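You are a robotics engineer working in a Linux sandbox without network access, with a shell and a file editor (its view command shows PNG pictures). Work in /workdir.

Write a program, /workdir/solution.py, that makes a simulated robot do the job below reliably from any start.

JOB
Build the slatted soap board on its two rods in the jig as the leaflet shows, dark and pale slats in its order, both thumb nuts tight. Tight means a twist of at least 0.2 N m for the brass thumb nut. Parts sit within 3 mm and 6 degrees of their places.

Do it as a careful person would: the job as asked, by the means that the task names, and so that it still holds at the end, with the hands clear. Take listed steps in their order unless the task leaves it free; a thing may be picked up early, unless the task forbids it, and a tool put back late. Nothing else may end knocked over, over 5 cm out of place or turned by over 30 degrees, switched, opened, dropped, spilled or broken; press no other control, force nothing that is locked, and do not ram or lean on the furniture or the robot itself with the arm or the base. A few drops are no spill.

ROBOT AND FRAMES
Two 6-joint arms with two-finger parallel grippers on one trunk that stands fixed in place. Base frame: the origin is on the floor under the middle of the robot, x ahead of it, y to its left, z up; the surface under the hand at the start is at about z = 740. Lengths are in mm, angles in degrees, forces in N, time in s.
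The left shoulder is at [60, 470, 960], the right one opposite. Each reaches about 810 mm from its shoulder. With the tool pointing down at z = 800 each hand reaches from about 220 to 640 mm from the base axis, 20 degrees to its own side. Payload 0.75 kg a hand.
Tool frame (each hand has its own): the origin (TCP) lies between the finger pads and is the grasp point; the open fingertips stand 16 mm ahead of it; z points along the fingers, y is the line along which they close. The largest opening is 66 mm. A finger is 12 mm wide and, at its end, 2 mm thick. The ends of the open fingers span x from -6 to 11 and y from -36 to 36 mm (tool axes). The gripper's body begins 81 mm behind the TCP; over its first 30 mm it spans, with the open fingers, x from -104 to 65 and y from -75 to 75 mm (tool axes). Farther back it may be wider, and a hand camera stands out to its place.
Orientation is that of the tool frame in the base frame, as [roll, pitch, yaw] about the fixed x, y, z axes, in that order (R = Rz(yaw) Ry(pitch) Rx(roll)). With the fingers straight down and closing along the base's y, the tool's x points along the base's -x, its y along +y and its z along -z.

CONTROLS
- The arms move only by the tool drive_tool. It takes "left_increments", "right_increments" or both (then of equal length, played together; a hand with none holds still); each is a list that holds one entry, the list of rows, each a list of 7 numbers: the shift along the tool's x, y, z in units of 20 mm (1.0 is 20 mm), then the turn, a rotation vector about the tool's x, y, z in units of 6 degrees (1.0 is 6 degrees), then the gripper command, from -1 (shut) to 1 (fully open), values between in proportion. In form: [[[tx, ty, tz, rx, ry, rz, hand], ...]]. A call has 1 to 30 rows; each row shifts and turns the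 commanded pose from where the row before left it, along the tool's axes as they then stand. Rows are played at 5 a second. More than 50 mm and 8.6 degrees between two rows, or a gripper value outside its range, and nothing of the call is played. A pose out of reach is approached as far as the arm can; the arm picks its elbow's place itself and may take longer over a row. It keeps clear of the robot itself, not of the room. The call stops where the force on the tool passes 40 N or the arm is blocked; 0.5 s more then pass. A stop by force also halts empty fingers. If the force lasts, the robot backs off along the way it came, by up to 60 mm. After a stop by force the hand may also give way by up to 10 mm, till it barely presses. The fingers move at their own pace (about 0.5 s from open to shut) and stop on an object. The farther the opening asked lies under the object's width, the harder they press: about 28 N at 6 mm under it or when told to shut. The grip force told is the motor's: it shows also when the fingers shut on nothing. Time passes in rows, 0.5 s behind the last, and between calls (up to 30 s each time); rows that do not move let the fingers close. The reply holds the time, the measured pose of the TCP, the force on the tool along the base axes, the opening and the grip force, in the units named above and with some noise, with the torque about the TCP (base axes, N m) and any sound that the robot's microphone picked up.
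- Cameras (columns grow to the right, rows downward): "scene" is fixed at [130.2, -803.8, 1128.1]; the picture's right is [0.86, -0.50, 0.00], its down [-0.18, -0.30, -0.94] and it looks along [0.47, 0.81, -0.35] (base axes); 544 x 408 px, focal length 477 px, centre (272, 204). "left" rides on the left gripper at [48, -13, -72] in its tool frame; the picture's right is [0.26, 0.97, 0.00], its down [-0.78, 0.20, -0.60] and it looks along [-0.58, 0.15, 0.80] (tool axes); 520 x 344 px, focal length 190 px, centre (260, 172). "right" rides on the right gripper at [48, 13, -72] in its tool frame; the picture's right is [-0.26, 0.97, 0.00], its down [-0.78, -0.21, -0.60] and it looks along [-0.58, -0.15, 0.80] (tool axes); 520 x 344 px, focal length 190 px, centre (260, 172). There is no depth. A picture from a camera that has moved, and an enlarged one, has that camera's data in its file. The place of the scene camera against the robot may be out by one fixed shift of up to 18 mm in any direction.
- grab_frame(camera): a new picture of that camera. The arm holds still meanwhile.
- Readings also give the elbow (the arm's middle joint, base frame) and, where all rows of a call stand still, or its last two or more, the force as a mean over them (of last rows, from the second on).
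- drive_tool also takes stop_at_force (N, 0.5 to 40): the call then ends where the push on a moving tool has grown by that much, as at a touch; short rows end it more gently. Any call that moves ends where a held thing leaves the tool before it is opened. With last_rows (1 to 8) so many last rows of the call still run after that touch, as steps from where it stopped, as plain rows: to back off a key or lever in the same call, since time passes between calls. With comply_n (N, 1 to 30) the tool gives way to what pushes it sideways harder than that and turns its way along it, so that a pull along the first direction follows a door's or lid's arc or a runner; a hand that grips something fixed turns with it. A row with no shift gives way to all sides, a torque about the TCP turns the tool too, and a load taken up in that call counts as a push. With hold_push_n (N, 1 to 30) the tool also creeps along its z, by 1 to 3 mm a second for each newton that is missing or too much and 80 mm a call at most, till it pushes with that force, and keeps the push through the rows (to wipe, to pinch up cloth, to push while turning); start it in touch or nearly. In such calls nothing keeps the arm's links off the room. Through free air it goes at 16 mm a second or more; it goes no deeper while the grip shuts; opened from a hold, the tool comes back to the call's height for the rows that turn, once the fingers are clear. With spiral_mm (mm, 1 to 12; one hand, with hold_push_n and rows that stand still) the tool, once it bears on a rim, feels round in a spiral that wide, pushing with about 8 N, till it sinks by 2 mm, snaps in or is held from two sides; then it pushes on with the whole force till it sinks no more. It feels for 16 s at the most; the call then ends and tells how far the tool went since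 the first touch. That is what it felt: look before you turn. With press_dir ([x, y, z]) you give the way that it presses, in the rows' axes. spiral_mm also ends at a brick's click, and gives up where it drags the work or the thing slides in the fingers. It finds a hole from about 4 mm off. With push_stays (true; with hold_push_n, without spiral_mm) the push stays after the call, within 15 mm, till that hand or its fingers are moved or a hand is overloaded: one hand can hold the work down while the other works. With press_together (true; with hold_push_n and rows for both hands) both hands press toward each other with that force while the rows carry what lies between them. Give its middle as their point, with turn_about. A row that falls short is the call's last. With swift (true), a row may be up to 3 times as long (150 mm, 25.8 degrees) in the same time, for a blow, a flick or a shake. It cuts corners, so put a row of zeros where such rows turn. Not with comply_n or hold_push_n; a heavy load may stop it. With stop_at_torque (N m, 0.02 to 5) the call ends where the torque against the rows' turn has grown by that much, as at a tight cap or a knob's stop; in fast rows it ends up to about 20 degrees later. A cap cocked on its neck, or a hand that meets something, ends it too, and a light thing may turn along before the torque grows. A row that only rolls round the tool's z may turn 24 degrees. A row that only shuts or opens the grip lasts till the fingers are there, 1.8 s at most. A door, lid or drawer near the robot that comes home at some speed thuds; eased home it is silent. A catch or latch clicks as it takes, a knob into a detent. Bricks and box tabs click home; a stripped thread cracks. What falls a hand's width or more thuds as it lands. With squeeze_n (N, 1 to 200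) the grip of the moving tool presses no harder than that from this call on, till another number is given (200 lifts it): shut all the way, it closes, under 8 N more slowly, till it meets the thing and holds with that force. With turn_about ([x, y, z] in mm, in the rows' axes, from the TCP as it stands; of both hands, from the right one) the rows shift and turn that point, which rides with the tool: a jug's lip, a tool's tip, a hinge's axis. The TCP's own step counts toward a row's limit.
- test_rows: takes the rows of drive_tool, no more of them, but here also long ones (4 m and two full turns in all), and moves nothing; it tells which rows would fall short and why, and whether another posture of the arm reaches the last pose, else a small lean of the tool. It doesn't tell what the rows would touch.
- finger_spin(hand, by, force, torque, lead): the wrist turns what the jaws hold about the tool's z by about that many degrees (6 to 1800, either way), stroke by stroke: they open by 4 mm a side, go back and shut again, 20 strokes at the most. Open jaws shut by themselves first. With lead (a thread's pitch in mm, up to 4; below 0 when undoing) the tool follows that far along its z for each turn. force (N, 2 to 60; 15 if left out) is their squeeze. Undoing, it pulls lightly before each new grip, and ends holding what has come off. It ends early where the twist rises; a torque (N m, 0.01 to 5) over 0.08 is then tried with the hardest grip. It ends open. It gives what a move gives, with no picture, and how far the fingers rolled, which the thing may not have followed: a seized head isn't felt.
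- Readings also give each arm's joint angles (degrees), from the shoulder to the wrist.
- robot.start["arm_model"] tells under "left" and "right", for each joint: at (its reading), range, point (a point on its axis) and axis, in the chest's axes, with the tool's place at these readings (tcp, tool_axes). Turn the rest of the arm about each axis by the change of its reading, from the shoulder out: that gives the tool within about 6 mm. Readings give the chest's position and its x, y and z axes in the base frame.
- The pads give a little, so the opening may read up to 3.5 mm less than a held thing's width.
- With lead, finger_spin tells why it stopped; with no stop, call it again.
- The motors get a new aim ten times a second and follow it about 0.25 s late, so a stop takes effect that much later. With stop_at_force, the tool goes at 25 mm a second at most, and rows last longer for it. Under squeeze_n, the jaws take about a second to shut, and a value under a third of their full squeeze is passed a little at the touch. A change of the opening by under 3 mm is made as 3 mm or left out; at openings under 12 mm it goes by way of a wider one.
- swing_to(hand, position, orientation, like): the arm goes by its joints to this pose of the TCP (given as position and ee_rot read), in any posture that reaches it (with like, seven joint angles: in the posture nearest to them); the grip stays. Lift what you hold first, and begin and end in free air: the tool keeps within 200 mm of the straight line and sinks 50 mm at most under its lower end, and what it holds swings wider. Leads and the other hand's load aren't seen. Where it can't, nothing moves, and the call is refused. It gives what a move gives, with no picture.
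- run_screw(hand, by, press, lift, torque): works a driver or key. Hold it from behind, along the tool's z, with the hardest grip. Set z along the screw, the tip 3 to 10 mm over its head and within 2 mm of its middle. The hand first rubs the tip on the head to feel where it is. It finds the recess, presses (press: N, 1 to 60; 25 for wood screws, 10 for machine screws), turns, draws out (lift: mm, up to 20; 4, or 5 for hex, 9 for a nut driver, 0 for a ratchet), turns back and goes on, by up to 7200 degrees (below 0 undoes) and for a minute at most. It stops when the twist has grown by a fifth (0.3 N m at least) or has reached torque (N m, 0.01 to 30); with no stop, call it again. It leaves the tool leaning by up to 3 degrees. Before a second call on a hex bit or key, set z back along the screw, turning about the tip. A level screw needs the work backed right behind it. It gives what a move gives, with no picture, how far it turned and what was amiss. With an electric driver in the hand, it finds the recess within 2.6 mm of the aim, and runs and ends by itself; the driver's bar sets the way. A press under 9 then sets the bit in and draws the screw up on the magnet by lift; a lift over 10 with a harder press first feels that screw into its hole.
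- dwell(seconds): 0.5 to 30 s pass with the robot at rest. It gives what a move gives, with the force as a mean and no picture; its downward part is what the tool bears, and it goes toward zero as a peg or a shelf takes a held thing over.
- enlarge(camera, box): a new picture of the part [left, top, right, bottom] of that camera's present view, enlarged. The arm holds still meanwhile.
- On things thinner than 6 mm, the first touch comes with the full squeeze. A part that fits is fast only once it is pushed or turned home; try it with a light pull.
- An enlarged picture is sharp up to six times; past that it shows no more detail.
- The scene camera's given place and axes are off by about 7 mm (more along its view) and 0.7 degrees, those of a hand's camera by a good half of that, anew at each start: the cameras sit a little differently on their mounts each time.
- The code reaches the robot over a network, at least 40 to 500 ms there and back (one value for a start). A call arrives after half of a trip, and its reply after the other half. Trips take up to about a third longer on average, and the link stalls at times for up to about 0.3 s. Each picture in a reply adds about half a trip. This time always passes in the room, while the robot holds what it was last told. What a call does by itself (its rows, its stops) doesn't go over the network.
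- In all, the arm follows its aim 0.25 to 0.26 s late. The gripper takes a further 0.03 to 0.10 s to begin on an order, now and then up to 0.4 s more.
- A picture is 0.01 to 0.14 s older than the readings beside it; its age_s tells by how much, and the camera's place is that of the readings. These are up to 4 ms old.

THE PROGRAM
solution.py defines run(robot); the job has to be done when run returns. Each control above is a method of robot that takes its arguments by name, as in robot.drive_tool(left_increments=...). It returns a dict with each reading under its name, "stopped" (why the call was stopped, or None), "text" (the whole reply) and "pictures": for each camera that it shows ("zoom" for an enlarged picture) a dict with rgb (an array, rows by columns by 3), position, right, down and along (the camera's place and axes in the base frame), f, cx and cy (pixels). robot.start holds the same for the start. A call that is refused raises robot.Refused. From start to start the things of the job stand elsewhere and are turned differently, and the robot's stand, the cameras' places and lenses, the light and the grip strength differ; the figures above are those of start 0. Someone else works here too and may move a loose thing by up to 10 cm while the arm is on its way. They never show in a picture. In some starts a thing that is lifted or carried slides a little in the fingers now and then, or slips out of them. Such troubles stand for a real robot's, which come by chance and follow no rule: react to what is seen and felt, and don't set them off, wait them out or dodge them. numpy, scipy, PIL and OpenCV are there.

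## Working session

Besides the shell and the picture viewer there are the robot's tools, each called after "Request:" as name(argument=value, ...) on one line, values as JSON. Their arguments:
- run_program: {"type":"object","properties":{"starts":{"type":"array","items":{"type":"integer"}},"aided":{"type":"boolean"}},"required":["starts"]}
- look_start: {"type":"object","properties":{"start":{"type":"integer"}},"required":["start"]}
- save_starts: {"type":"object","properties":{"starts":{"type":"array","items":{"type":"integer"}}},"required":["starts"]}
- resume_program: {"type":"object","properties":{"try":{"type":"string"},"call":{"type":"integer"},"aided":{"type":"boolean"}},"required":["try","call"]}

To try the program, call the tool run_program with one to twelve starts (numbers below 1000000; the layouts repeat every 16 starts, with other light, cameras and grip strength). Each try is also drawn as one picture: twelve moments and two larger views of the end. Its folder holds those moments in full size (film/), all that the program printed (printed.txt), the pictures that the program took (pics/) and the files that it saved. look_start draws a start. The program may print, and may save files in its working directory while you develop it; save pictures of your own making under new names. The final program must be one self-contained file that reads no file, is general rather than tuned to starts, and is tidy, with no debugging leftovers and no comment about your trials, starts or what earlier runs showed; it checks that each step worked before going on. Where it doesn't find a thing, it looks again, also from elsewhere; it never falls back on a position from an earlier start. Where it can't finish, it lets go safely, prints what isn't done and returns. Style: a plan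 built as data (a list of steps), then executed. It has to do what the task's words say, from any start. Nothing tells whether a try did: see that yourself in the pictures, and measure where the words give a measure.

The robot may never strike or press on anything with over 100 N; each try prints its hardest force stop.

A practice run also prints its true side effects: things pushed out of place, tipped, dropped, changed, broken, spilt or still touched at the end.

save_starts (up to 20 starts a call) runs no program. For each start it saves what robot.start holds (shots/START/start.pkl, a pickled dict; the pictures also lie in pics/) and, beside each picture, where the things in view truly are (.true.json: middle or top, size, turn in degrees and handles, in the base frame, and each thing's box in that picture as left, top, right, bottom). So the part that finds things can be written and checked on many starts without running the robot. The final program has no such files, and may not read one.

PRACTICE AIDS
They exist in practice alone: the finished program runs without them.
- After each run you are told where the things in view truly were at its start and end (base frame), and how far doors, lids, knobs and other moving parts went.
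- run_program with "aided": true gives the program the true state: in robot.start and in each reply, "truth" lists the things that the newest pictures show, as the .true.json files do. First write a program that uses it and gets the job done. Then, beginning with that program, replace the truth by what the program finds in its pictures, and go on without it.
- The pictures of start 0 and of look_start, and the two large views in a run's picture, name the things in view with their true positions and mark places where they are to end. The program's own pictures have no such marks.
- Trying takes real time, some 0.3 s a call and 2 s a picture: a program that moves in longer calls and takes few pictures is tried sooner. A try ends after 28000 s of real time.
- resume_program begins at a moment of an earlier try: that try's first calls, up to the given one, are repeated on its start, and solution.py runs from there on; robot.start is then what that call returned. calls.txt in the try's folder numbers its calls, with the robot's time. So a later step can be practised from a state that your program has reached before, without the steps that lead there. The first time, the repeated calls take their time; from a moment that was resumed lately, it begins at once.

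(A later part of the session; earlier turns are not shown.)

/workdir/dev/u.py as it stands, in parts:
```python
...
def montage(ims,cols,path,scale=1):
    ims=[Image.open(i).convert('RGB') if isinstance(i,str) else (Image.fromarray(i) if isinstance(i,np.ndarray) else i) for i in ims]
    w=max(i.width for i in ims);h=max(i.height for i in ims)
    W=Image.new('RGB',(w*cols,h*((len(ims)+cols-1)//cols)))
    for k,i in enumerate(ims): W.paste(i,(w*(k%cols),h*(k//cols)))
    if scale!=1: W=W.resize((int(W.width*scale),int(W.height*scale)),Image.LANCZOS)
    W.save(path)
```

```bash
cd /workdir; cat src/40_parts.py src/50_arm.py
```

```text
# ---------------------------------------------------------------------------------------------
# The parts and how they are found


def cylinder_edges(radius, low, high, eye, inner, outer, count=36, step=2.0):
    """Outline of a cylinder about the z axis, as seen from the eye."""
    rows, distance = [], np.hypot(eye[0], eye[1])
    for height, cap_shows in ((high, eye[2] > high), (low, eye[2] < low)):
        ring = edge_ring(height * Z, radius, inner, outer, count)
        rows.append(ring[(ring[:, 6:9] @ eye > radius) != cap_shows])
    if distance > 1.5 * radius:
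        for side in (-1, 1):
            out = spin(2, side * np.degrees(np.arccos(radius / distance))) @ unit(eye * [1, 1, 0])
            rows.append(edge_line(radius * out + low * Z, radius * out + high * Z, out, inner,
                                  outer, step))
    return np.vstack(rows)


def hole_edges(centre, radius, around, count=16):
    ring = edge_ring(centre, radius, around, ANY, count)
    ring[:, 6:9] *= -1
    return ring


def box_corners(half):
    return np.array([[x, y, z] for x in (-1, 1) for y in (-1, 1) for z in (-1, 1)]) * half


@dataclass(eq=False)
class Part:
    """A part.  Its z runs through its holes, its x along a slat or the handle."""
    kind: str                       # "spacer", "nut", "slat" or "handle"
    frame: np.ndarray
    shade: str = ""                 # of a slat: "dark" or "pale"
    failures: int = 0

    @property
    def centre(self):
        return self.frame[:3, 3]

    def own_edges(self, eye):
        """Edges seen from the eye, in the part's own frame."""
        if self.kind == "spacer":
            radius, half = ROUND["spacer"]
            return cylinder_edges(radius, -half, half, eye, DULL, ANY)
        if self.kind == "nut":
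            radius, half = ROUND["nut"]
            return cylinder_edges(radius, -half, half, eye, WOOD, NOT_WOOD)
        if self.kind == "slat":
            rows = [box_outline(-SLAT, SLAT, eye, WOOD, ANY, (2, 3), 3, 4, False),
                    box_outline(-SLAT, SLAT, eye, WOOD, ANY, (0, 1), 2, 1.5, False)]
            return np.vstack(rows + [hole_edges([side * HOLE_AT, 0, SLAT[2]], HOLE_RADIUS, WOOD)
                                     for side in (-1, 1)])
        rows = []
        for side in (-1, 1):
            y, foot = side * HANDLE_HALF_WIDTH, HANDLE_LINE[-1]
            sink = HANDLE_THICK * (side * eye[1] > HANDLE_HALF_WIDTH)
            for a, b in zip(HANDLE_LINE, HANDLE_LINE[1:]):
                rows.append(edge_line([a[0], y, a[1] - sink], [b[0], y, b[1] - sink], side * Y,
                                      NOT_TEAL, ANY, 3.0))
            sink = HANDLE_THICK * (side * eye[0] > foot[0])
            rows.append(edge_line(*([side * foot[0], y, foot[1] - sink] for y in (-7, 7)),
                                  side * X, NOT_TEAL, ANY, 1.2))
            rows.append(hole_edges([side * HOLE_AT, 0, HANDLE_THICK], HOLE_RADIUS, NOT_TEAL))
        return np.vstack(rows)

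    def own_boxes(self):
        """Boxes that fill the part, each a frame and half sizes, in the part's own frame."""
        if self.kind == "slat":
            return [(pose(), SLAT)]
        if self.kind in ROUND:
            return [(pose(), np.array(ROUND[self.kind])[[0, 0, 1]])]
        boxes = []
        for a, b in zip(HANDLE_LINE, HANDLE_LINE[1:]):
            (x, z), (run, rise) = (a + b) / 2, b - a
            boxes.append((pose([x, 0, z], spin(1, -np.degrees(np.arctan2(rise, run))))
                          @ pose(-HANDLE_THICK / 2 * Z),
                          np.array([np.hypot(run, rise) / 2, HANDLE_HALF_WIDTH, HANDLE_THICK / 2])))
        return boxes

    def boxes(self):
        return [(self.frame @ frame, half) for frame, half in self.own_boxes()]

    def outline(self, picture, margin=0):
        if self.kind in ROUND:
            radius, half = ROUND[self.kind]
            rims = [edge_ring(z * Z, radius, ANY, ANY, 16)[:, :3] for z in (-half, half)]
            return picture.outline(carry(self.frame, np.vstack(rims)), margin)
        return boxes_outline(picture, self.boxes(), margin)


def boxes_outline(picture, boxes, margin=0):
    mask = np.zeros_like(picture.hidden)
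    for frame, half in boxes:
        mask |= picture.outline(carry(frame, box_corners(half)), margin)
    return mask


def fit_part(part, pictures, cover, tries=3):
    """The part's best pose near its given one, and the share of its edges that then fit.

    cover is the covariance of its shift along, and its turn about, its own axes.
    """
    def observe(step):
        frame = part.frame @ nudged(pose(), step)
        return [Sight(picture, picture.visible(edges_in(frame, part.own_edges(carry(
            inverse(frame), picture.camera[:3, 3])))), frame[:3, 3],
            np.kron(np.eye(2), part.frame[:3, :3]), worth=60) for picture in pictures]

    step, _, counts = best_fit(np.zeros(6), cover, observe, tries=tries)
    fitting, total = counts.sum(0)
    return part.frame @ nudged(pose(), step), fitting / max(total, 20)


def mat_border(point):
    """How far a point lies outside the mat (below 0 inside), and the way out from there."""
    middle, corner = (MAT_LOW + MAT_HIGH) / 2, 12.0
    beyond = np.abs(point[:2] - middle) - (MAT_HIGH - MAT_LOW) / 2 + corner
    out = np.maximum(beyond, 0) if beyond.max() > 0 else 1.0 * (beyond == beyond.max())
    return (np.linalg.norm(np.maximum(beyond, 0)) + min(beyond.max(), 0) - corner,
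            np.r_[unit(out * np.sign(point[:2] - middle)), 0])


def resting_poses(part, doubt):
    """Ways in which a part can rest about where it is: pairs of a pose and its spread."""
    outside, out = mat_border(part.centre)
    if part.kind in ROUND:
        radius, half = ROUND[part.kind]
        ways = [(MAT_Z, 0, 1.0)] if outside < 5 else []
        if outside > -4:
            ways += [(TABLE_Z, 0, 1.0), (TABLE_Z, 33, 9.0), (TABLE_Z, 90, 6.0)]
        poses = []
        for level, lean, play in ways:
            height = level + radius * np.sin(np.radians(lean)) + half * np.cos(np.radians(lean))
            axes = spin(2, np.degrees(np.arctan2(out[1], out[0]))) @ spin(1, lean)
            poses.append((pose([*part.centre[:2], height], axes), [doubt] * 3 + [play, play, 0.1]))
        return poses
    along = unit(part.frame[:3, 0] * [1, 1, 0])
    axes = np.column_stack([along, np.cross(Z, along), Z])
    lift = SLAT[2] if part.kind == "slat" else 0.0
    poses = [(pose([*part.centre[:2], MAT_Z + lift], axes), [doubt, doubt, 0.7, 0.5, 0.2, doubt / 2])]
    if part.kind == "slat" and outside > -6:
        poses = (poses if outside < 6 else []) + [
            (pose([*part.centre[:2], TABLE_Z + lift], axes), [doubt, doubt, 0.7, 0.5, 0.2, doubt / 2]),
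            (pose([*part.centre[:2], MAT_Z + lift - 3], axes), [doubt, doubt, 2.5, 12, 1.5, doubt / 2])]
    return poses


def settle_part(part, pictures, doubt):
    """Fits a lying part to the pictures in each way that it can rest; returns the share that fits."""
    fits = []
    for k, (frame, spread) in enumerate(resting_poses(part, doubt)):
        cover = np.diag(np.square(spread))
        if part.kind in ROUND:
            cover[:3, :3] = frame[:3, :3].T @ np.diag([doubt, doubt, 0.7]) ** 2 @ frame[:3, :3]
        frame, share = fit_part(Part(part.kind, frame), pictures, cover)
        fits.append((share - 0.02 * k, frame))
    share, part.frame = max(fits, key=lambda fit: fit[0])
    return share


class Floor:
    """Maps of the mat and its surroundings, as the pictures show them on a level plane."""

    CELL, BORDER, LEVEL = 2.0, 130.0, MAT_Z + 10.0

    def __init__(self, pictures):
        axes = [np.arange(low - self.BORDER, high + self.BORDER, self.CELL)
                for low, high in zip(MAT_LOW, MAT_HIGH)]
        self.grid = np.stack(np.meshgrid(*axes, indexing="ij"), -1)
        points = np.dstack([self.grid, np.full(self.grid.shape[:2], self.LEVEL)])
        self.views = []
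        for picture in pictures:
            pixels, steep = picture.project(points), unit(picture.camera[:3, 3] - points)[..., 2]
            seen = picture.shows(pixels) & (picture.local(points)[..., 2] > 30) & (steep > 0.5)
            self.views.append((picture, pixels, colour_classes(picture.sample(pixels)),
                               (seen * steep ** 4).astype(np.float32)))

    def explain(self, boxes):
        """Leaves what shows these boxes out of all later maps."""
        for picture, pixels, _, weight in self.views:
            weight *= picture.sample(pixels, boxes_outline(picture, boxes, 1)) == 0

    def share(self, colour, margin):
        """How far each place up to a margin outside the mat shows a class of colours."""
        total = sum(classes[..., colour] * weight for _, _, classes, weight in self.views)
        inside = np.all((self.grid > MAT_LOW - margin) & (self.grid < MAT_HIGH + margin), -1)
        return total * inside / (sum(view[3] for view in self.views) + np.float32(0.01))

    def best_strip(self, share, length, width):
        """Score and pose of the strip that best covers a colour and has none of it beside it."""
        small = cv2.resize(share, None, fx=0.5, fy=0.5, interpolation=cv2.INTER_AREA)
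        size, best = int(np.hypot(*small.shape)), (0.0, None)
        cells, middle = np.array([length, width]) / (2 * self.CELL), np.array(small.shape) / 2 - 0.5
        for heading in np.arange(0, 180, 2.5):
            axes = spin(2, heading)
            place = np.column_stack([axes[:2, :2], middle - axes[:2, :2] @ [size / 2, size / 2]])
            turned = cv2.warpAffine(small, place[::-1], (size, size),
                                    flags=cv2.INTER_LINEAR | cv2.WARP_INVERSE_MAP)
            inner, wider = (cv2.blur(turned, tuple(int(n) | 1 for n in cells + more))
                            for more in ((0, -1), (6, 7)))
            _, score, _, peak = cv2.minMaxLoc(1.5 * inner - wider)
            if score > best[0]:
                index = 2 * (place @ [*peak, 1]) + 0.5
                best = (score, pose([*(self.grid[0, 0] + self.CELL * index), MAT_Z], axes))
        return best

    def discs(self, share, radius):
        """Places where a disc covers a colour and has none of it around it, best first."""
        away = self.CELL * np.hypot(*np.mgrid[-11:12, -11:12])
        inner, ring = away < radius - 1.5, (away > radius + 5) & (away < radius + 10)
        score = cv2.filter2D(share, -1, (inner / inner.sum() - ring / ring.sum()).astype(np.float32))
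        peaks = (score > 0.4) & (score >= cv2.dilate(score, np.ones((9, 9))))
        return self.grid[peaks][np.argsort(-score[peaks])]


def best_views(part, pictures, count=2):
    """The pictures that show most of a part, and from nearest."""
    def merit(picture):
        points = carry(part.frame, part.own_edges(300 * Z)[:, :3])
        return (np.mean(picture.shows(picture.project(points))) ** 2 * picture.f
                / np.linalg.norm(part.centre - picture.camera[:3, 3]) ** 2)

    return sorted(pictures, key=merit, reverse=True)[:count]


def slat_shade(part, pictures):
    """Dark or pale, by the colour of the slat's top."""
    points = carry(part.frame, [[x, 0, SLAT[2]] for x in range(-85, 86, 5)])
    colours = np.vstack([picture.sample(picture.project(points)[None])[0][
        picture.shows(picture.project(points))] for picture in pictures])
    return "dark" if np.median(chroma(colours)[0]) > 0.22 else "pale"


def find_parts(pictures, fixed):
    """All loose parts that the pictures show; fixed holds the boxes of the jig and its stack."""
    floor, parts = Floor(pictures), []
    floor.explain(fixed)

    def confirm(part, doubt):
        views = best_views(part, pictures)
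        if (settle_part(part, views, doubt) > 0.45
                and all(np.linalg.norm(part.centre - other.centre) > 14 for other in parts)):
            part.shade = slat_shade(part, views) if part.kind == "slat" else ""
            parts.append(part)
        floor.explain(part.boxes())

    for kind, colour, margin, size, most in (("slat", WOOD, 100, 2 * SLAT[:2], 7),
                                             ("handle", NOT_TEAL, -6, (214, 18), 2)):
        for _ in range(most):
            score, frame = floor.best_strip(floor.share(colour, margin), *size)
            if score < 0.4:
                break
            confirm(Part(kind, frame), 5.0)
    for kind, colour in (("nut", WOOD), ("spacer", DULL)):
        radius, half = ROUND[kind]
        for place in floor.discs(floor.share(colour, 38), radius):
            confirm(Part(kind, pose([*place, MAT_Z + half])), 2.5)
    return parts


# ---------------------------------------------------------------------------------------------
# Moving an arm

OPEN = 66.0
PINCH = np.array([3.7, 0.0, 16.0])      # between the middles of the fingertips, tool frame


def row_between(a, b, opening):
    """The row of drive_tool that leads from one tool pose to another."""
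    step = inverse(a) @ b
    return [*map(float, np.r_[step[:3, 3] / 20, turn_of(step[:3, :3]) / 6]),
            float(np.clip(opening / 33 - 1, -1, 1))]


class Arm:
    """One arm.  Its joints stick within a band about their command, which every move allows for."""

    SAG = np.array([0.0, 0.135, 0.2, 0.0, 0.0, 0.0])        # degrees for each N m
    FRICTION = np.array([0.2, 0.7, 0.45, 0.5, 0.3, 0.45])   # half of the band

    def __init__(self, cell, hand):
        self.cell, self.hand, self.calibration = cell, hand, cell.calibration
        self.q, self.opening, self.asked_opening = np.zeros(6), OPEN, OPEN
        self.command = None         # the commanded joint angles, where known
        self.load, self.grip = None, None       # the held part and its pose in the tool's frame
        self.band = np.column_stack([np.zeros(6), self.FRICTION])
        self.band_cover = np.tile(np.diag([0.2, 0.15]) ** 2, (6, 1, 1))

    def read(self, reply):
        self.q, self.opening = read_joints(self.hand, reply), reply[self.hand + "_opening"]
        if self.load:
            self.load.frame = self.tool() @ self.grip

    def tool(self, q=None):
        return self.calibration.tool(self.hand, self.q if q is None else q)

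    def joints(self, tool, near=None):
        return self.calibration.joints(self.hand, tool, self.q if near is None else near)

    def aim(self, q, way=0.0):
        """The command that brings the joints to q when they move in the given senses."""
        return (q - self.SAG * gravity_torque(self.hand, q) - self.band[:, 0]
                + self.band[:, 1] * way)

    def learn_band(self, goal, way):
        """Corrects the band of each joint that has just moved by how far it missed its goal."""
        self.band_cover[:, 0, 0] += 0.05 ** 2
        for j in np.flatnonzero(way):
            slope, cover = np.array([1.0, -way[j]]), self.band_cover[j]
            gain = cover @ slope / (slope @ cover @ slope + 0.1 ** 2)
            self.band[j] += gain * np.clip(self.q[j] - goal[j], -1.0, 1.0)
            self.band_cover[j] = cover - np.outer(gain, slope @ cover)

    def take_command(self):
        """Sets the command anew, to where the arm stands."""
        command = self.aim(self.q)
        tool = forward(self.hand, command)
        angles = Rotation.from_matrix(tool[:3, :3]).as_euler("xyz", degrees=True)
        self.cell.call("swing_to", hand=self.hand, position=tool[:3, 3].tolist(),
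                       orientation=angles.tolist(),
                       like=np.insert(command * JOINT_SIGN[self.hand], 2, 0.0).tolist())
        self.command = command

    def play(self, commands, openings=None, **options):
        """Plays joint commands, one a row; returns why the robot stopped, if it did."""
        rows, limit = [], np.array([2.4, 1.4]) * (3 if options.get("swift") else 1)
        for k, command in enumerate(commands):
            if openings is not None:
                self.asked_opening = openings[k]
            for parts in range(1, 200):
                tools = forward(self.hand, np.linspace(self.command, command, parts + 1))
                new = [row_between(a, b, self.asked_opening) for a, b in zip(tools, tools[1:])]
                if np.all(np.linalg.norm(np.reshape(np.array(new)[:, :6], (-1, 2, 3)), axis=2) < limit):
                    break
            rows, self.command = rows + new, command
        for first in range(0, len(rows), 30):
            reply = self.cell.call("drive_tool", **options,
                                   **{self.hand + "_increments": [rows[first:first + 30]]})
            if reply["stopped"]:
                self.command = None
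                return reply["stopped"]
        return None

    def paced(self, path, pace):
        """Postures along a path, one a row, at up to pace mm a row and slower at both ends."""
        tools = forward(self.hand, path)
        turns = np.linalg.norm(turn_of(np.swapaxes(tools[:-1, :3, :3], 1, 2) @ tools[1:, :3, :3]), axis=1)
        steps = np.max([np.linalg.norm(np.diff(tools[:, :3, 3], axis=0), axis=1), 5.5 * turns,
                        3.0 * np.abs(np.diff(path, axis=0)).max(1)], axis=0)
        along = np.r_[0, np.cumsum(steps + 1e-6)]
        count = int(np.ceil(along[-1] / pace + (0.9 if along[-1] > pace / 2 else 0)))
        speed = np.minimum(np.minimum(np.arange(count), np.arange(count)[::-1]) + 1.0, 2.0)
        stations = np.cumsum(speed) / speed.sum() * along[-1]
        return np.column_stack([np.interp(stations, along, joint) for joint in path.T])

    def follow(self, path, pace=40.0, opening=None, free=True, rest=2, **options):
        """Moves through postures and comes to rest; free tells that nothing is in the way."""
        if self.command is None:
            self.take_command()
        postures = self.paced(np.vstack([self.q, path]), pace)
        turning, way, commands = self.q, np.zeros(6), []
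        for q in postures:
            way = np.where(np.abs(q - turning) > 0.04, np.sign(q - turning), way)
            turning = np.where((np.abs(q - turning) > 0.04) | (way * (q - turning) > 0), q, turning)
            commands.append(self.aim(q, way))
        if opening is not None:
            self.asked_opening = opening
        stopped = self.play(commands + commands[-1:] * rest + [self.aim(postures[-1])], **options)
        if free and not stopped:
            self.learn_band(postures[-1], way)
        return stopped

    def line(self, goal, start=None):
        """Postures on the straight way to a tool pose, from a posture or from the present one."""
        near = self.q if start is None else start
        start = self.tool(near)
        step = np.r_[goal[:3, 3] - start[:3, 3], turn_of(goal[:3, :3] @ start[:3, :3].T)]
        count = int(np.linalg.norm(step[:3]) / 6 + np.linalg.norm(step[3:]) / 3) + 1
        tools = np.array([nudged(start, step * (k + 1) / count) for k in range(count)])
        path = self.joints(tools, near)
        if joint_rooms(path).min() < -7 or np.abs(np.diff([near, *path], axis=0)).max() > 25:
            raise Trouble(f"the {self.hand} arm does not reach that far")
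        return path

    def set_jaws(self, opening, **options):
        """Opens or shuts the fingers with the arm at rest."""
        if self.command is None:
            self.take_command()
        self.play([self.aim(self.q)], [opening], **options)


# ---------------------------------------------------------------------------------------------
# Keeping clear


def beads(a, b, radius, step):
    """Spheres in a row, each as a centre and a radius."""
    count = int(np.linalg.norm(np.subtract(b, a)) / step) + 2
    return np.column_stack([np.linspace(a, b, count), np.full(count, radius)])


def hand_spheres(hand, opening):
    """Spheres that stand for the gripper, in the tool's frame, with a little air about its body."""
    camera = [57.0, 15.0 if hand == "right" else -15.0, -85.0]
    rows = [beads([x, -63, -89], [x, 63, -89], 17, 14) for x in (-9, 9)]
    rows += [beads([-22, 0, -98], [22, 0, -98], 15, 14), beads([-8, 0, -120], [-8, 0, -200], 34, 20),
             beads([25, 0, -92], camera, 7, 8), [[*camera, 14.0]]]
    rows += [beads([-70, y, -128], [-99, y, -112], 19, 14) for y in (-8, 8)]
    for side in (-1, 1):
        for k in range(len(FINGER) - 1):
            upper, lower = finger_corners(opening, side, [k, k + 1]).reshape(2, 4, 3)
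            rows += [beads(a, b, 1.5 * k, 5 + 4 * k) for a, b in zip(upper, lower)]
            rows += [beads(upper[2:].mean(0), lower[2:].mean(0), 1.5 * k, 5 + 4 * k)]
    return np.vstack(rows)


def part_spheres(part):
    """Spheres that stand for a held part, in its own frame."""
    if part.kind == "slat":
        return np.vstack([beads([-122, y, 0], [122, y, 0], 9, 9) for y in (-3.5, 3.5)])
    if part.kind == "handle":
        return np.vstack([beads([a[0], y, a[1] - 1], [b[0], y, b[1] - 1], 2, 6) for y in (-7, 7)
                          for a, b in zip(HANDLE_LINE, HANDLE_LINE[1:])])
    radius, half = ROUND[part.kind]
    return np.column_stack([edge_ring(0 * Z, radius - half, ANY, ANY, 8)[:, :3], np.full(8, half)])


def upright_box(low, high):
    return pose((np.array(low, float) + high) / 2), (np.array(high, float) - low) / 2


def distances(points, radii, boxes):
    """For each set of spheres, the least distance to any of the boxes."""
    least = np.full(points.shape[0], 60.0)
    low, high = points.min((0, 1)) - radii.max() - 60, points.max((0, 1)) + radii.max() + 60
    for frame, half in boxes:
        extent = np.abs(frame[:3, :3]) @ half
        if np.all(frame[:3, 3] + extent > low) and np.all(frame[:3, 3] - extent < high):
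            beyond = np.abs((points - frame[:3, 3]) @ frame[:3, :3]) - half
            outside = np.maximum(beyond, 0)
            gap = np.sqrt(np.einsum("ijk,ijk->ij", outside, outside)) + np.minimum(beyond.max(-1), 0)
            least = np.minimum(least, (gap - radii).min(1))
    return least


def strain(q):
    """How awkward postures are: near a joint's limit, a straight wrist or a stretched elbow."""
    tight = np.maximum(1 - joint_rooms(q) / [15, 10, 22, 25, 18, 20], 0)
    return tight ** 2 @ [1, 1, 3, 1, 2, 1]
```

```bash
cd /workdir; cat src/60_cell.py dev/e1.py dev/logrobot.py dev/fake.py dev/dry.py dev/mk.py dev/ed.py dev/u.py dev/ov.py dev/tdet.py
```

```text
# ---------------------------------------------------------------------------------------------
# The workplace

SURVEY = {"right": [(-40, -260), (-205, -250), (-190, -30), (5, -20)],
          "left": [(-30, 300), (-200, 310), (-90, 440)]}
SURVEY_HEIGHT = 1040.0
PARKING = {"right": (-60.0, -400.0, 980.0), "left": (-60.0, 380.0, 980.0)}


class Cell:
    """The robot and all that is known of its workplace."""

    def __init__(self, robot):
        self.robot, self.calibration = robot, Calibration(robot.start)
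        self.arms = {hand: Arm(self, hand) for hand in SHOULDER}
        self.loose, self.stack, self.views = [], [], {}
        for hand in ("right", "left"):
            self.arms[hand].read(robot.start)
            self.interpret(hand, robot.start["pictures"][hand])

    def call(self, name, **arguments):
        try:
            reply = getattr(self.robot, name)(**arguments)
        except self.robot.Refused as refusal:
            raise Trouble(f"{name} was refused: {refusal}") from refusal
        if "left_position" in reply:
            self.reply = reply
            for arm in self.arms.values():
                arm.read(reply)
        return reply

    # --- What is where

    def rod_boxes(self):
        return [upright_box([-ROD_RADIUS, y - ROD_RADIUS, MAT_Z], [ROD_RADIUS, y + ROD_RADIUS, ROD_TOP])
                for y in ROD_Y.values()]

    def jig_boxes(self):
        return [upright_box([-RAIL[0], -RAIL[1], MAT_Z], [*RAIL, JIG_TOP]),
                upright_box([-STOP[0], -STOP[2], MAT_Z], [STOP[0], STOP[2], JIG_TOP]),
                upright_box([-SLAT[1], -SLAT[0], MAT_Z], [SLAT[1], SLAT[0], MAT_Z + 2 * SLAT[2]])]

    def stack_boxes(self):
        return [box for part in self.stack for box in part.boxes()]

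    def room_boxes(self):
        """The table, the mat, the leaflet and the robot's own stand."""
        stand, half = upright_box([-300, -700, 0], [STAND_FRONT, 700, STAND_TOP])
        return [upright_box([TABLE_FRONT, -900, 680], [700, 900, TABLE_Z]),
                upright_box([*MAT_LOW, 700], [*MAT_HIGH, MAT_Z]),
                (pose([LEAFLET_FRONT, 0, TABLE_Z], spin(1, 12)) @ pose([60, 10, 160]),
                 np.array([60.0, 250.0, 160.0])),
                (inverse(self.calibration.jig()) @ stand, half)]

    def arm_boxes(self, arm):
        """Boxes about an arm's hand, forearm and load."""
        tool, opening = arm.tool(), arm.opening / 2 + 22
        points = carry(inverse(self.calibration.jig()), linkage(arm.hand, arm.q)[0])
        along = unit(points[3] - points[2])
        across = unit(np.cross(along, Z))
        boxes = [(pose(points[2:4].mean(0), np.column_stack([along, across, np.cross(along, across)])),
                  np.array([FOREARM / 2 + 30, 38, 38]))]
        for low, high in (([-28, -opening, -78], [29, opening, 16]), ([-25, -77, -104], [70, 77, -72]),
                          ([-116, -30, -200], [35, 30, -95])):
            frame, half = upright_box(low, high)
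            boxes.append((tool @ frame, half))
        return boxes + (arm.load.boxes() if arm.load else [])

    def obstacles(self, arm, skip=(), rods=True):
        parts = [part for part in self.loose + self.stack if part not in skip]
        other = [(frame, half + 12) for frame, half in self.arm_boxes(self.arms[OTHER[arm.hand]])]
        return (self.room_boxes() + self.jig_boxes() + (self.rod_boxes() if rods else []) + other
                + [box for part in parts for box in part.boxes()])

    def clearance(self, arm, q, opening, boxes, load=False):
        """Least distance of the arm in each posture, with or without its load, from the boxes."""
        tools, spheres = arm.tool(q), hand_spheres(arm.hand, opening)
        if load and arm.load:
            held = part_spheres(arm.load)
            spheres = np.vstack([spheres, np.column_stack([carry(arm.grip, held[:, :3]), held[:, 3]])])
        joints = carry(inverse(self.calibration.jig()), linkage(arm.hand, q)[0])
        forearm = np.linspace(joints[:, 2], joints[:, 3], 8, axis=1)
        return distances(np.hstack([carry(tools, spheres[:, :3]), forearm]),
                         np.r_[spheres[:, 3], np.full(8, 38.0)], boxes)

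    # --- Looking

    def landmarks(self, eye):
        slats = [MAT_Z] + [part.centre[2] - SLAT[2] for part in self.stack if part.kind == "slat"]
        low = np.array([-SLAT[1], -SLAT[0], MAT_Z])
        base = box_outline(low, -low * [1, 1, 0] + (MAT_Z + 2 * SLAT[2]) * Z, eye, WOOD, NOT_WOOD,
                           (0, 1), 3, 4, False)
        return [(mat_edges(eye), np.inf), (jig_edges(eye), 16.0)] + [(base, 20.0)] * (len(slats) == 1)

    def cover_up(self, picture):
        """Mask of what may stand before the landmarks."""
        arm = self.arms[picture.hand]
        boxes = self.arm_boxes(self.arms[OTHER[arm.hand]]) + self.rod_boxes()
        mask = boxes_outline(picture, boxes, 2)
        for part in self.loose + self.stack + [arm.load] * bool(arm.load):
            mask |= part.outline(picture, 3)
        return mask

    def interpret(self, hand, data):
        arm, picture = self.arms[hand], Picture(data, hand, self.calibration.gains[hand])
        self.calibration.absorb(picture, arm.q, arm.opening, self.landmarks, self.cover_up)
        arm.q = picture.q
        if arm.load:
            arm.load.frame = arm.tool() @ arm.grip
        picture.hidden |= boxes_outline(picture, self.arm_boxes(self.arms[OTHER[hand]])[:4])
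        return picture

    def look(self, hand, at=None, zoom=3.0):
        """A picture from a hand's camera, enlarged about a point if one is given."""
        if at is None:
            return self.interpret(hand, self.call("grab_frame", camera=hand)["pictures"][hand])
        whole = Picture(self.robot.start["pictures"][hand])
        whole.camera = self.arms[hand].tool() @ self.calibration.mount(hand)
        size = np.round(whole.size / zoom)
        corner = np.clip(np.round(whole.project(at) - size / 2), 0, whole.size - size)
        box = [int(value) for value in (*corner, *(corner + size))]
        return self.interpret(hand, self.call("enlarge", camera=hand, box=box)["pictures"]["zoom"])

    # --- Getting about

    def choose(self, arm, tools, cost, opening, boxes, air, load=False):
        """Index of the cheapest row of tool poses that the arm can take with enough air, or None."""
        tools = tools if tools.ndim == 4 else tools[:, None]
        q = arm.joints(tools, arm.joints(tools[:, :1]))
        cost = (cost + strain(q).max(1)
                + np.nan_to_num(np.abs(q[:, 0] - arm.q).max(-1)) / 150)
        order = [k for k in np.argsort(cost) if joint_rooms(q[k]).min() > 0]
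        for first in range(0, min(len(order), 1200), 40):
            batch = order[first:first + 40]
            gaps = self.clearance(arm, q[batch].reshape(-1, 6), opening, boxes, load)
            clear = np.all(gaps.reshape(len(batch), -1) > air, axis=1)
            if clear.any():
                return batch[clear.argmax()]
        return None

    def travel(self, arm, goal, opening=None, lead=(), pace=40.0):
        """Takes the arm to a posture, after the lead, over all that stands in the way."""
        start = lead[-1] if len(lead) else arm.q
        boxes, wide = self.obstacles(arm), max(arm.opening, opening or 0)
        count = int(np.abs(goal - start).max() / 2.5) + 8
        share = np.linspace(0, 1, count)[:, None]
        ends = self.clearance(arm, np.array([start, goal]), wide, boxes, True)
        needed = np.minimum(np.interp(share[:, 0], [0, 0.12, 0.88, 1], [ends[0] - 1, 14, 14, ends[1] - 1]), 14)
        best = (-np.inf, None)
        for lift, ramp in ((0, 0.3), (5, 0.3), (10, 0.3), (16, 0.25), (24, 0.25), (34, 0.25), (45, 0.3)):
            ahead = np.clip((share - ramp / 2) / (1 - ramp), 0, 1) if lift else share
            path = start + (goal - start) * ahead
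            high = np.clip(np.minimum(share, 1 - share) / ramp, 0, 1)[:, 0]
            top = min(start[1], goal[1]) - lift + 8
            path[:, 1] += high * (np.clip(path[:, 1] - lift, JOINT_LOW[1], max(top, JOINT_LOW[1]))
                                  - path[:, 1]) * bool(lift)
            spare = np.min(self.clearance(arm, path, wide, boxes, True) - needed)
            best = max(best, (spare, path), key=lambda option: option[0])
            if spare >= 0:
                break
        if best[0] < -8:
            raise Trouble(f"no free way for the {arm.hand} arm")
        stopped = arm.follow(np.vstack([*lead, best[1]]), pace, opening)
        if stopped:
            raise Trouble(f"the {arm.hand} arm was stopped: {stopped}")

    def hover(self, arm, point, heading, opening=None):
        """Puts the fingertips at about a point, with the camera looking down."""
        options = np.array([(heading + aside, tilt, rise) for aside in range(-75, 76, 15)
                            for tilt in (20, 28, 36, 44) for rise in (0, 30)])
        tools = pose(point + options[:, 2:] * Z, leaning(options[:, 0], options[:, 1])) @ pose(-PINCH)
        cost = ((options[:, 0] - heading) / 40) ** 2 + ((options[:, 1] - 36) / 14) ** 2 + options[:, 2] / 30
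        best = self.choose(arm, tools, cost, OPEN, self.obstacles(arm), 12.0, True)
        if best is None:
            raise Trouble(f"the {arm.hand} arm cannot hover there")
        self.travel(arm, arm.joints(tools[best]), opening)

    def park(self, hand):
        if self.arms[hand].tool()[1, 3] / PARKING[hand][1] < 0.7:
            self.hover(self.arms[hand], np.array(PARKING[hand]), 0)

    def survey(self, hands=("left", "right")):
        """Looks over the mat with the given hands and lists the loose parts anew."""
        for hand in hands:
            self.park(OTHER[hand])
            self.views[hand] = []
            for x, y in SURVEY[hand]:
                self.hover(self.arms[hand], np.array([x, y, SURVEY_HEIGHT - 98]), 0, OPEN)
                self.views[hand].append(self.look(hand))
        pictures = [picture for views in self.views.values() for picture in views]
        self.loose = find_parts(pictures, self.jig_boxes() + self.rod_boxes() + self.stack_boxes())


def round_grasps(part, tilts, headings=range(0, 360, 15)):
    radius, half = ROUND[part.kind]
    options = np.array([(flip, heading, tilt) for flip in ((0, 180) if part.kind == "spacer" else (0,))
                        for heading in headings for tilt in tilts], float)
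    axes = leaning(options[:, 1], options[:, 2])
    lean = np.radians(np.abs(options[:, 2]))
    depth = (half + (0.2 if part.kind == "spacer" else -1.5) - 4.75 * np.sin(lean)) / np.cos(lean)
    tips = 1.5 * Z + depth[:, None] * axes[:, :, 2]
    return options, part.frame @ pose(rotation=spin(0, options[:, 0])) @ pose(tips, axes) @ pose(-PINCH)

def settle(arm, goal, point, tol, tries=3, log=None):
    for k in range(tries+1):
        e = carry(goal, point) - carry(arm.tool(), point)
        if log: print('  ',log, k, e)
        if np.all(np.abs(e) < tol) or k==tries: return
        arm.follow(arm.line(goal), 20)

def job(R):
    c=Cell(R); t=time.time(); c.survey(); print('survey',R.t,time.time()-t,[(k,sum(p.kind==k for p in c.loose)) for k in('slat','handle','nut','spacer')])
    R.notes.append(('loose',[(p.kind,p.shade,p.frame.copy()) for p in c.loose]))
    arm=c.arms['right']
    def above(part,rise=30):
        opt,tools=round_grasps(part,range(-40,50,5)); op=2*ROUND[part.kind][0]+14
        k=c.choose(arm,np.stack([tools,shifted(tools,rise*Z)],1),((opt[:,2]-38)/10)**2,op,c.obstacles(arm,[part]),0.5)
        if k is None: print('no grasp',part.centre); return None
        c.travel(arm,arm.joints(shifted(tools[k],rise*Z)),op,lead=arm.line(shifted(arm.tool(),Z*25)) if arm.tool()[2,3]<850 else ())
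        g=inverse(part.frame)@tools[k]
        a=c.look('right'); b=c.look('right',part.centre); c0=part.centre.copy(); sh=settle_part(part,[b],2.)
        print(part.kind,opt[k],c0,'->',part.centre,'tilt %.0f share %.2f'%(angle_between(part.frame[:3,2],Z),sh),a.counts.tolist())
        return tools[k][:3,:3],op
    nuts=[p for p in c.loose if p.kind=='nut']; sp=[p for p in c.loose if p.kind=='spacer']
    for p in nuts[:2]+[p for p in sp if angle_between(p.frame[:3,2],Z)>10][:1]:
        try: above(p)
        except Trouble as e: print(e)
    part=min(sp,key=lambda p:np.linalg.norm(p.centre-[-50,-250,753])); Rg,op=above(part)
    opt,tools=round_grasps(part,range(20,50,2),range(0,360,3)); k=np.argmin(np.linalg.norm(tools[:,:3,:3]-Rg,axis=(1,2))); goal=tools[k]
    arm.follow(arm.line(goal),20); settle(arm,goal,PINCH,.8,2,'down')
    c.look('right',part.centre)
    arm.set_jaws(0); print('shut',arm.opening); c.loose.remove(part); arm.load=part; arm.grip=inverse(arm.tool())@part.frame; arm.grip[1,3]=0
    opt=np.array([(h,az) for h in range(0,360,5) for az in (0,)]); y=ROD_Y['right']
    T=pose([0,y,ROD_TOP+5+6],spin(2,opt[:,0]))@inverse(arm.grip)
    k=c.choose(arm,np.stack([T,shifted(T,-70*Z)],1),np.zeros(len(T)),26,c.obstacles(arm),1.)
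    goal=T[k]; fw=unit(goal[:3,2]*[1,1,0])
    c.travel(arm,arm.joints(shifted(goal,-22*fw)),lead=arm.line(shifted(arm.tool(),Z*30)))
    a=c.look('right'); print('rod',arm.q,a.counts.tolist(),arm.opening); c.look('right',np.array([0,y,ROD_TOP])-10*fw)
    arm.follow(arm.line(goal),20); settle(arm,goal,arm.grip[:3,3],.4,3,'over')
    c.look('right',arm.load.centre,4)
    arm.follow(arm.line(shifted(goal,-20*Z)),8,free=False); print('depth',arm.load.centre-[0,y,ROD_TOP],c.reply['right_contact_force'])
    c.look('right',arm.load.centre,4); c.call('grab_frame',camera='scene')
run=guarded(job)


import pickle, time, traceback
np.set_printoptions(precision=2, suppress=True, linewidth=170)
class Logged:
    def __init__(s, robot):
        s.r=robot; s.start=robot.start; s.Refused=robot.Refused; s.log=[]; s.n=0; s.t=0; s.truth=None; s.notes=[]
    def __getattr__(s, name):
        def f(**k):
            s.n+=1
            r=getattr(s.r,name)(**k); s.t=r.get('time_s',s.t); s.truth=r.get('truth',s.truth)
            s.log.append((name,k,{a:b for a,b in r.items() if a not in('pictures',)}))
            return r
        return f
    def save(s): pickle.dump((s.log,s.notes),open('log.pkl','wb'))
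BAND=[]
_lb=Arm.learn_band
def _learn(self,goal,way):
    BAND.append((self.hand,goal.copy(),way.copy(),self.q.copy(),self.aim(goal,way),self.load.kind if self.load else None)); _lb(self,goal,way)
Arm.learn_band=_learn
PICS=[]
_it=Cell.interpret
def _interp(self,hand,data):
    p=_it(self,hand,data); a=self.arms[hand]
    PICS.append(dict(n=self.robot.n,hand=hand,camera=p.camera.copy(),tool=p.tool.copy(),q=p.q.copy(),opening=a.opening,counts=p.counts,state=self.calibration.state.copy(),load=(a.load.kind,a.grip.copy()) if a.load else None,gains=self.calibration.gains[hand]))
    return p
Cell.interpret=_interp
def guarded(job):
    def run(robot):
        R=Logged(robot)
        try: job(R)
        except Exception: print(traceback.format_exc()[-900:])
        R.save(); pickle.dump((BAND,PICS),open('band.pkl','wb')); print('end t',R.t,'calls',R.n)
    return run
"""kinematic stand-in robot for dry runs: no physics, pictures are blank"""
import numpy as np,pickle
from S import *
class Fake:
    class Refused(Exception): pass
    def __init__(s,n):
        s.start=pickle.load(open(f'/workdir/shots/{n}/start.pkl','rb')); s.q={h:read_joints(h,s.start) for h in SHOULDER}; s.cmd={h:forward(h,s.q[h]) for h in s.q}; s.op={h:66. for h in s.q}; s.t=0
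        s.lens={h:inverse(s.cmd[h])@Picture(s.start['pictures'][h]).told for h in s.q}; s.block=None
    def reply(s):
        r={'stopped':None,'time_s':round(s.t,1),'text':''}
        for h,q in s.q.items():
            T=forward(h,q); r[h+'_position']=T[:3,3]; r[h+'_ee_rot']=Rotation.from_matrix(T[:3,:3]).as_euler('xyz',degrees=True); r[h+'_opening']=s.op[h]; r[h+'_contact_force']=[0,0,0]; r[h+'_joint angles']=np.insert(q*JOINT_SIGN[h],2,0)
        return r
    def step(s,h):
        c=backward(h,s.cmd[h],s.q[h]); assert np.isfinite(c).all(),'unreachable'
        mid=c+Arm.SAG*gravity_torque(h,c); s.q[h]=np.clip(s.q[h],mid-Arm.FRICTION,mid+Arm.FRICTION)
    def swing_to(s,hand,position,orientation,like):
        s.cmd[hand]=pose(position,Rotation.from_euler('xyz',orientation,degrees=True).as_matrix()); s.step(hand); s.t+=1.5; return s.reply()
    def drive_tool(s,**k):
        for h in s.q:
            for r in k.get(h+'_increments',[[]])[0]:
                r=np.array(r); s.cmd[h]=s.cmd[h]@pose(r[:3]*20,turn(r[3:6]*6)); s.step(h); s.t+=.2; s.op[h]=(r[6]+1)*33
        s.t+=.8; return s.reply()
    def grab_frame(s,camera):
        if camera=='scene': return {'pictures':{},'stopped':None}
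        C=forward(camera,s.q[camera])@s.lens[camera]; d=dict(s.start['pictures'][camera]); s.t+=.5
        d.update(rgb=np.full_like(d['rgb'],128),position=C[:3,3],right=C[:3,0],down=C[:3,1],along=C[:3,2]); return {'pictures':{camera:d,'zoom':d},'stopped':None}
    def enlarge(s,camera,box): return s.grab_frame(camera)
import sys,importlib.util,os
from fake import *
sp=importlib.util.spec_from_file_location('sol','/workdir/solution.py'); m=importlib.util.module_from_spec(sp); sys.modules['sol']=m; sp.loader.exec_module(m)
import ov,tcal
def true_parts(n):
    off=np.r_[np.add([528,-100],tcal.SHIFT[n%16]),0]; out=[]
    for t in ov.truth(n):
        k={'slat s':'spacer','brass ':'nut','steel ':'handle'}.get(t['name'][:6],'slat'); c=t['centre']-off-[0,0,15*(k=='handle')]
        if k in ROUND: o=mat_border(c)[1]; Rm=spin(2,np.degrees(np.arctan2(o[1],o[0])))@spin(1,t['tilt'])
        else: Rm=spin(2,t['yaw'])@spin(0,-t['tilt'])
        out.append(m.Part(k,pose(c,Rm),t['name'][:4] if k=='slat' else ''))
    return out
if __name__=='__main__':
  os.chdir('/tmp')
  for n in map(int,sys.argv[1:]):
    m.find_parts=lambda *a:true_parts(n); m.settle_part=lambda *a:1.; m.run(Fake(n))
import glob,sys
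def build(extra=()):
    return ''.join(open(f).read() for f in sorted(glob.glob('/workdir/src/[0-9]*.py')))+''.join(open(f).read() for f in extra)
if __name__=='__main__':
    open('/workdir/dev/S.py','w').write(build())
    open('/workdir/solution.py','w').write(build(sys.argv[1:]))
import glob
def _f(k): return glob.glob(f'/workdir/src/{k}*.py')[0]
def rep(k,*pairs):
    p=_f(k); s=open(p).read()
    for a,b in zip(pairs[::2],pairs[1::2]):
        if a not in s: print('NOT FOUND in',k,':',a[:70]); continue
        s=s.replace(a,b)
    open(p,'w').write(s)
def between(k,a,b,new):
    p=_f(k); s=open(p).read(); i=s.index(a); j=s.index(b,i+1) if b else len(s)
    open(p,'w').write(s[:i]+new+s[j:])
import json, numpy as np
from PIL import Image
def load(p):
    c=json.load(open(p+'.json'))
    c={k:(np.array(v) if isinstance(v,list) else v) for k,v in c.items()}
    c['rgb']=np.array(Image.open(p+'.png').convert('RGB'))
    return c
def ray(c,u,v):
    d=c['along']+c['right']*(u-c['cx'])/c['f']+c['down']*(v-c['cy'])/c['f']
    return d/np.linalg.norm(d)
def onz(c,u,v,z):
    d=ray(c,u,v); return c['position']+d*(z-c['position'][2])/d[2]
def proj(c,P):
    d=np.asarray(P,float)-c['position']
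    return np.stack([c['cx']+c['f']*(d@c['right'])/(d@c['along']),c['cy']+c['f']*(d@c['down'])/(d@c['along'])],-1)
def montage(ims,cols,path,scale=1):
    ims=[Image.open(i).convert('RGB') if isinstance(i,str) else (Image.fromarray(i) if isinstance(i,np.ndarray) else i) for i in ims]
    w=max(i.width for i in ims);h=max(i.height for i in ims)
    W=Image.new('RGB',(w*cols,h*((len(ims)+cols-1)//cols)))
    for k,i in enumerate(ims): W.paste(i,(w*(k%cols),h*(k//cols)))
    if scale!=1: W=W.resize((int(W.width*scale),int(W.height*scale)),Image.LANCZOS)
    W.save(path)
from u import *
import cv2,glob,sys
from scipy.spatial.transform import Rotation as Rot
def truth(s):
    T={}
    for c in ('scene','left','right'):
        for t in json.load(open(f'/workdir/shots/{s%16}/pics/000_{c}.true.json'))['things']: T[(t['name'],tuple(t['centre']))]=t
    return list(T.values())
def curves(s):
    out=[];a=np.linspace(0,2*np.pi,25); C=np.c_[np.cos(a),np.sin(a),0*a]
    for t in truth(s):
        if t['tilt']: continue
        c=np.array(t['centre']);R=Rot.from_euler('z',t['yaw'],degrees=True).as_matrix()
        if 'spacer' in t['name']: out.append(c+C*9+[0,0,5])
        elif 'slat' in t['name']:
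            out.append(c+np.array([[-130,-12,9],[130,-12,9],[130,12,9],[-130,12,9],[-130,-12,9]])@R.T)
            for e in (-96,96): out.append(c+(C*4+[e,0,9])@R.T)
    return out
def draw(c,cur,k=1,col=(255,0,255)):
    im=cv2.resize(c['rgb'],None,fx=k,fy=k,interpolation=cv2.INTER_CUBIC)
    for P in cur:
        if ((P-c['position'])@c['along']).min()<5: continue
        cv2.polylines(im,[np.round(((proj(c,P))*k-0.5)*16).astype(np.int32)],False,col,1,cv2.LINE_AA,4)
    return im
if __name__=='__main__':
    ims=[]
    for s in (0,6,8):
        fs=[f[:-4] for f in sorted(glob.glob(f'../runs/005_start{s}/pics/*.png'))[3:] if 'scene' not in f]
        ims+=[draw(load(fs[i]),curves(s)) for i in (0,2,7)]
    montage(ims,3,'/tmp/a.png')
from tcal import *
import ov
FIXED=[(pose([0,0,755]),np.array([28,110,7.])),(pose([0,0,757]),np.array([20,142.3,9.]))]+[(pose([0,y,840]),np.array([3,3,75.])) for y in (-95,95)]
def report(s,parts,T=None):
    off=np.r_[np.add([528,-100],SHIFT[s%16]),0]; T=T or ov.truth(s); n={}; used=set()
    for p in parts:
        t=min(T,key=lambda t:np.linalg.norm(t['centre']-off-p.centre)); e=p.centre-(t['centre']-off)+[0,0,15*(p.kind=='handle')]; tl=angle_between(p.frame[:3,2],Z); tl=min(tl,180-tl)
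        n[p.kind]=n.get(p.kind,0)+1
        if np.linalg.norm(e)<25: used.add(id(t))
        if (np.linalg.norm(e)>3 or abs(tl-t['tilt'])>8 or p.shade not in t['name']) and not (p.kind=='nut' and tl<5): print('  ',p.kind,p.shade,p.centre.round(),'tilt %.0f'%tl,'| err',e.round(1) if np.linalg.norm(e)<25 else None,t['name'][:9],t['tilt'])
    print('  ',n,'missed',[(t['name'],(t['centre']-off).tolist(),t['tilt']) for t in T if id(t) not in used])
if __name__=='__main__':
  ims=[]
  for s in (0,6,8,11):
    st=pickle.load(open(f'../shots/{s}/start.pkl','rb')); c=Calibration(st); P=[]
    fs=[f[:-4] for f in sorted(glob.glob(f'../runs/005_start{s}/pics/*.png')) if 'scene' not in f]; fs[:2]=fs[1::-1]
    for f in fs:
        h='left' if 'left' in f else 'right'; p=Picture(u.load(f),h,c.gains[h]); q=backward(h,p.told@inverse(c.lens[h]),np.array([0,0,0,0,90,0.]))
        if q[4]<5 or abs(q[3])>120: print('odd',q)
        c.absorb(p,q,66.,marks,lambda p:0); P.append(p)
    print(s,[round(float(p.counts[:,0].sum()/p.counts[:,1].sum()),2) for p in P])
    t=time.time(); parts=find_parts(P[2:],FIXED); print(time.time()-t); report(s,parts)
```

View /workdir/start0/pics/000_scene.png

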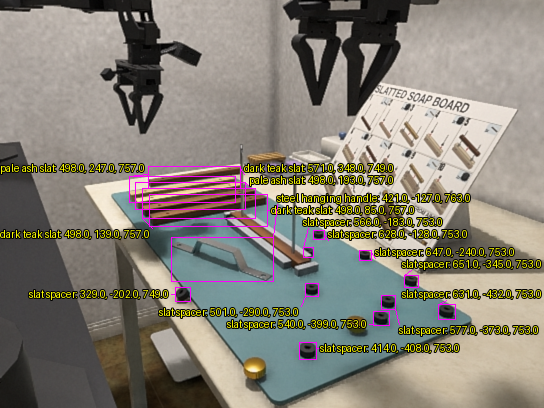

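```bash
cd /workdir/dev; ls ../runs/007_start0/pics/*.png | xargs -n1 basename | tr '\n' ' '; python3 -c "
from u import *
import glob
ims=[]
for s in (0,4,7,11):
    fs=[f for f in sorted(glob.glob(f'../runs/007_start{s}/pics/*.png')) if 'scene' not in f]
    ims+=fs[-4:]
montage(ims,4,'/tmp/a.png',0.75)
"
```

```text
000_left.png 000_right.png 000_scene.png 005_left.png 007_left.png 010_left.png 014_right.png 016_right.png 019_right.png 021_right.png 024_right.png 025_zoom.png 027_right.png 028_zoom.png 031_right.png 032_zoom.png 035_right.png 036_zoom.png 039_zoom.png 043_right.png 044_zoom.png 050_zoom.png 053_zoom.png 054_scene.png 
```

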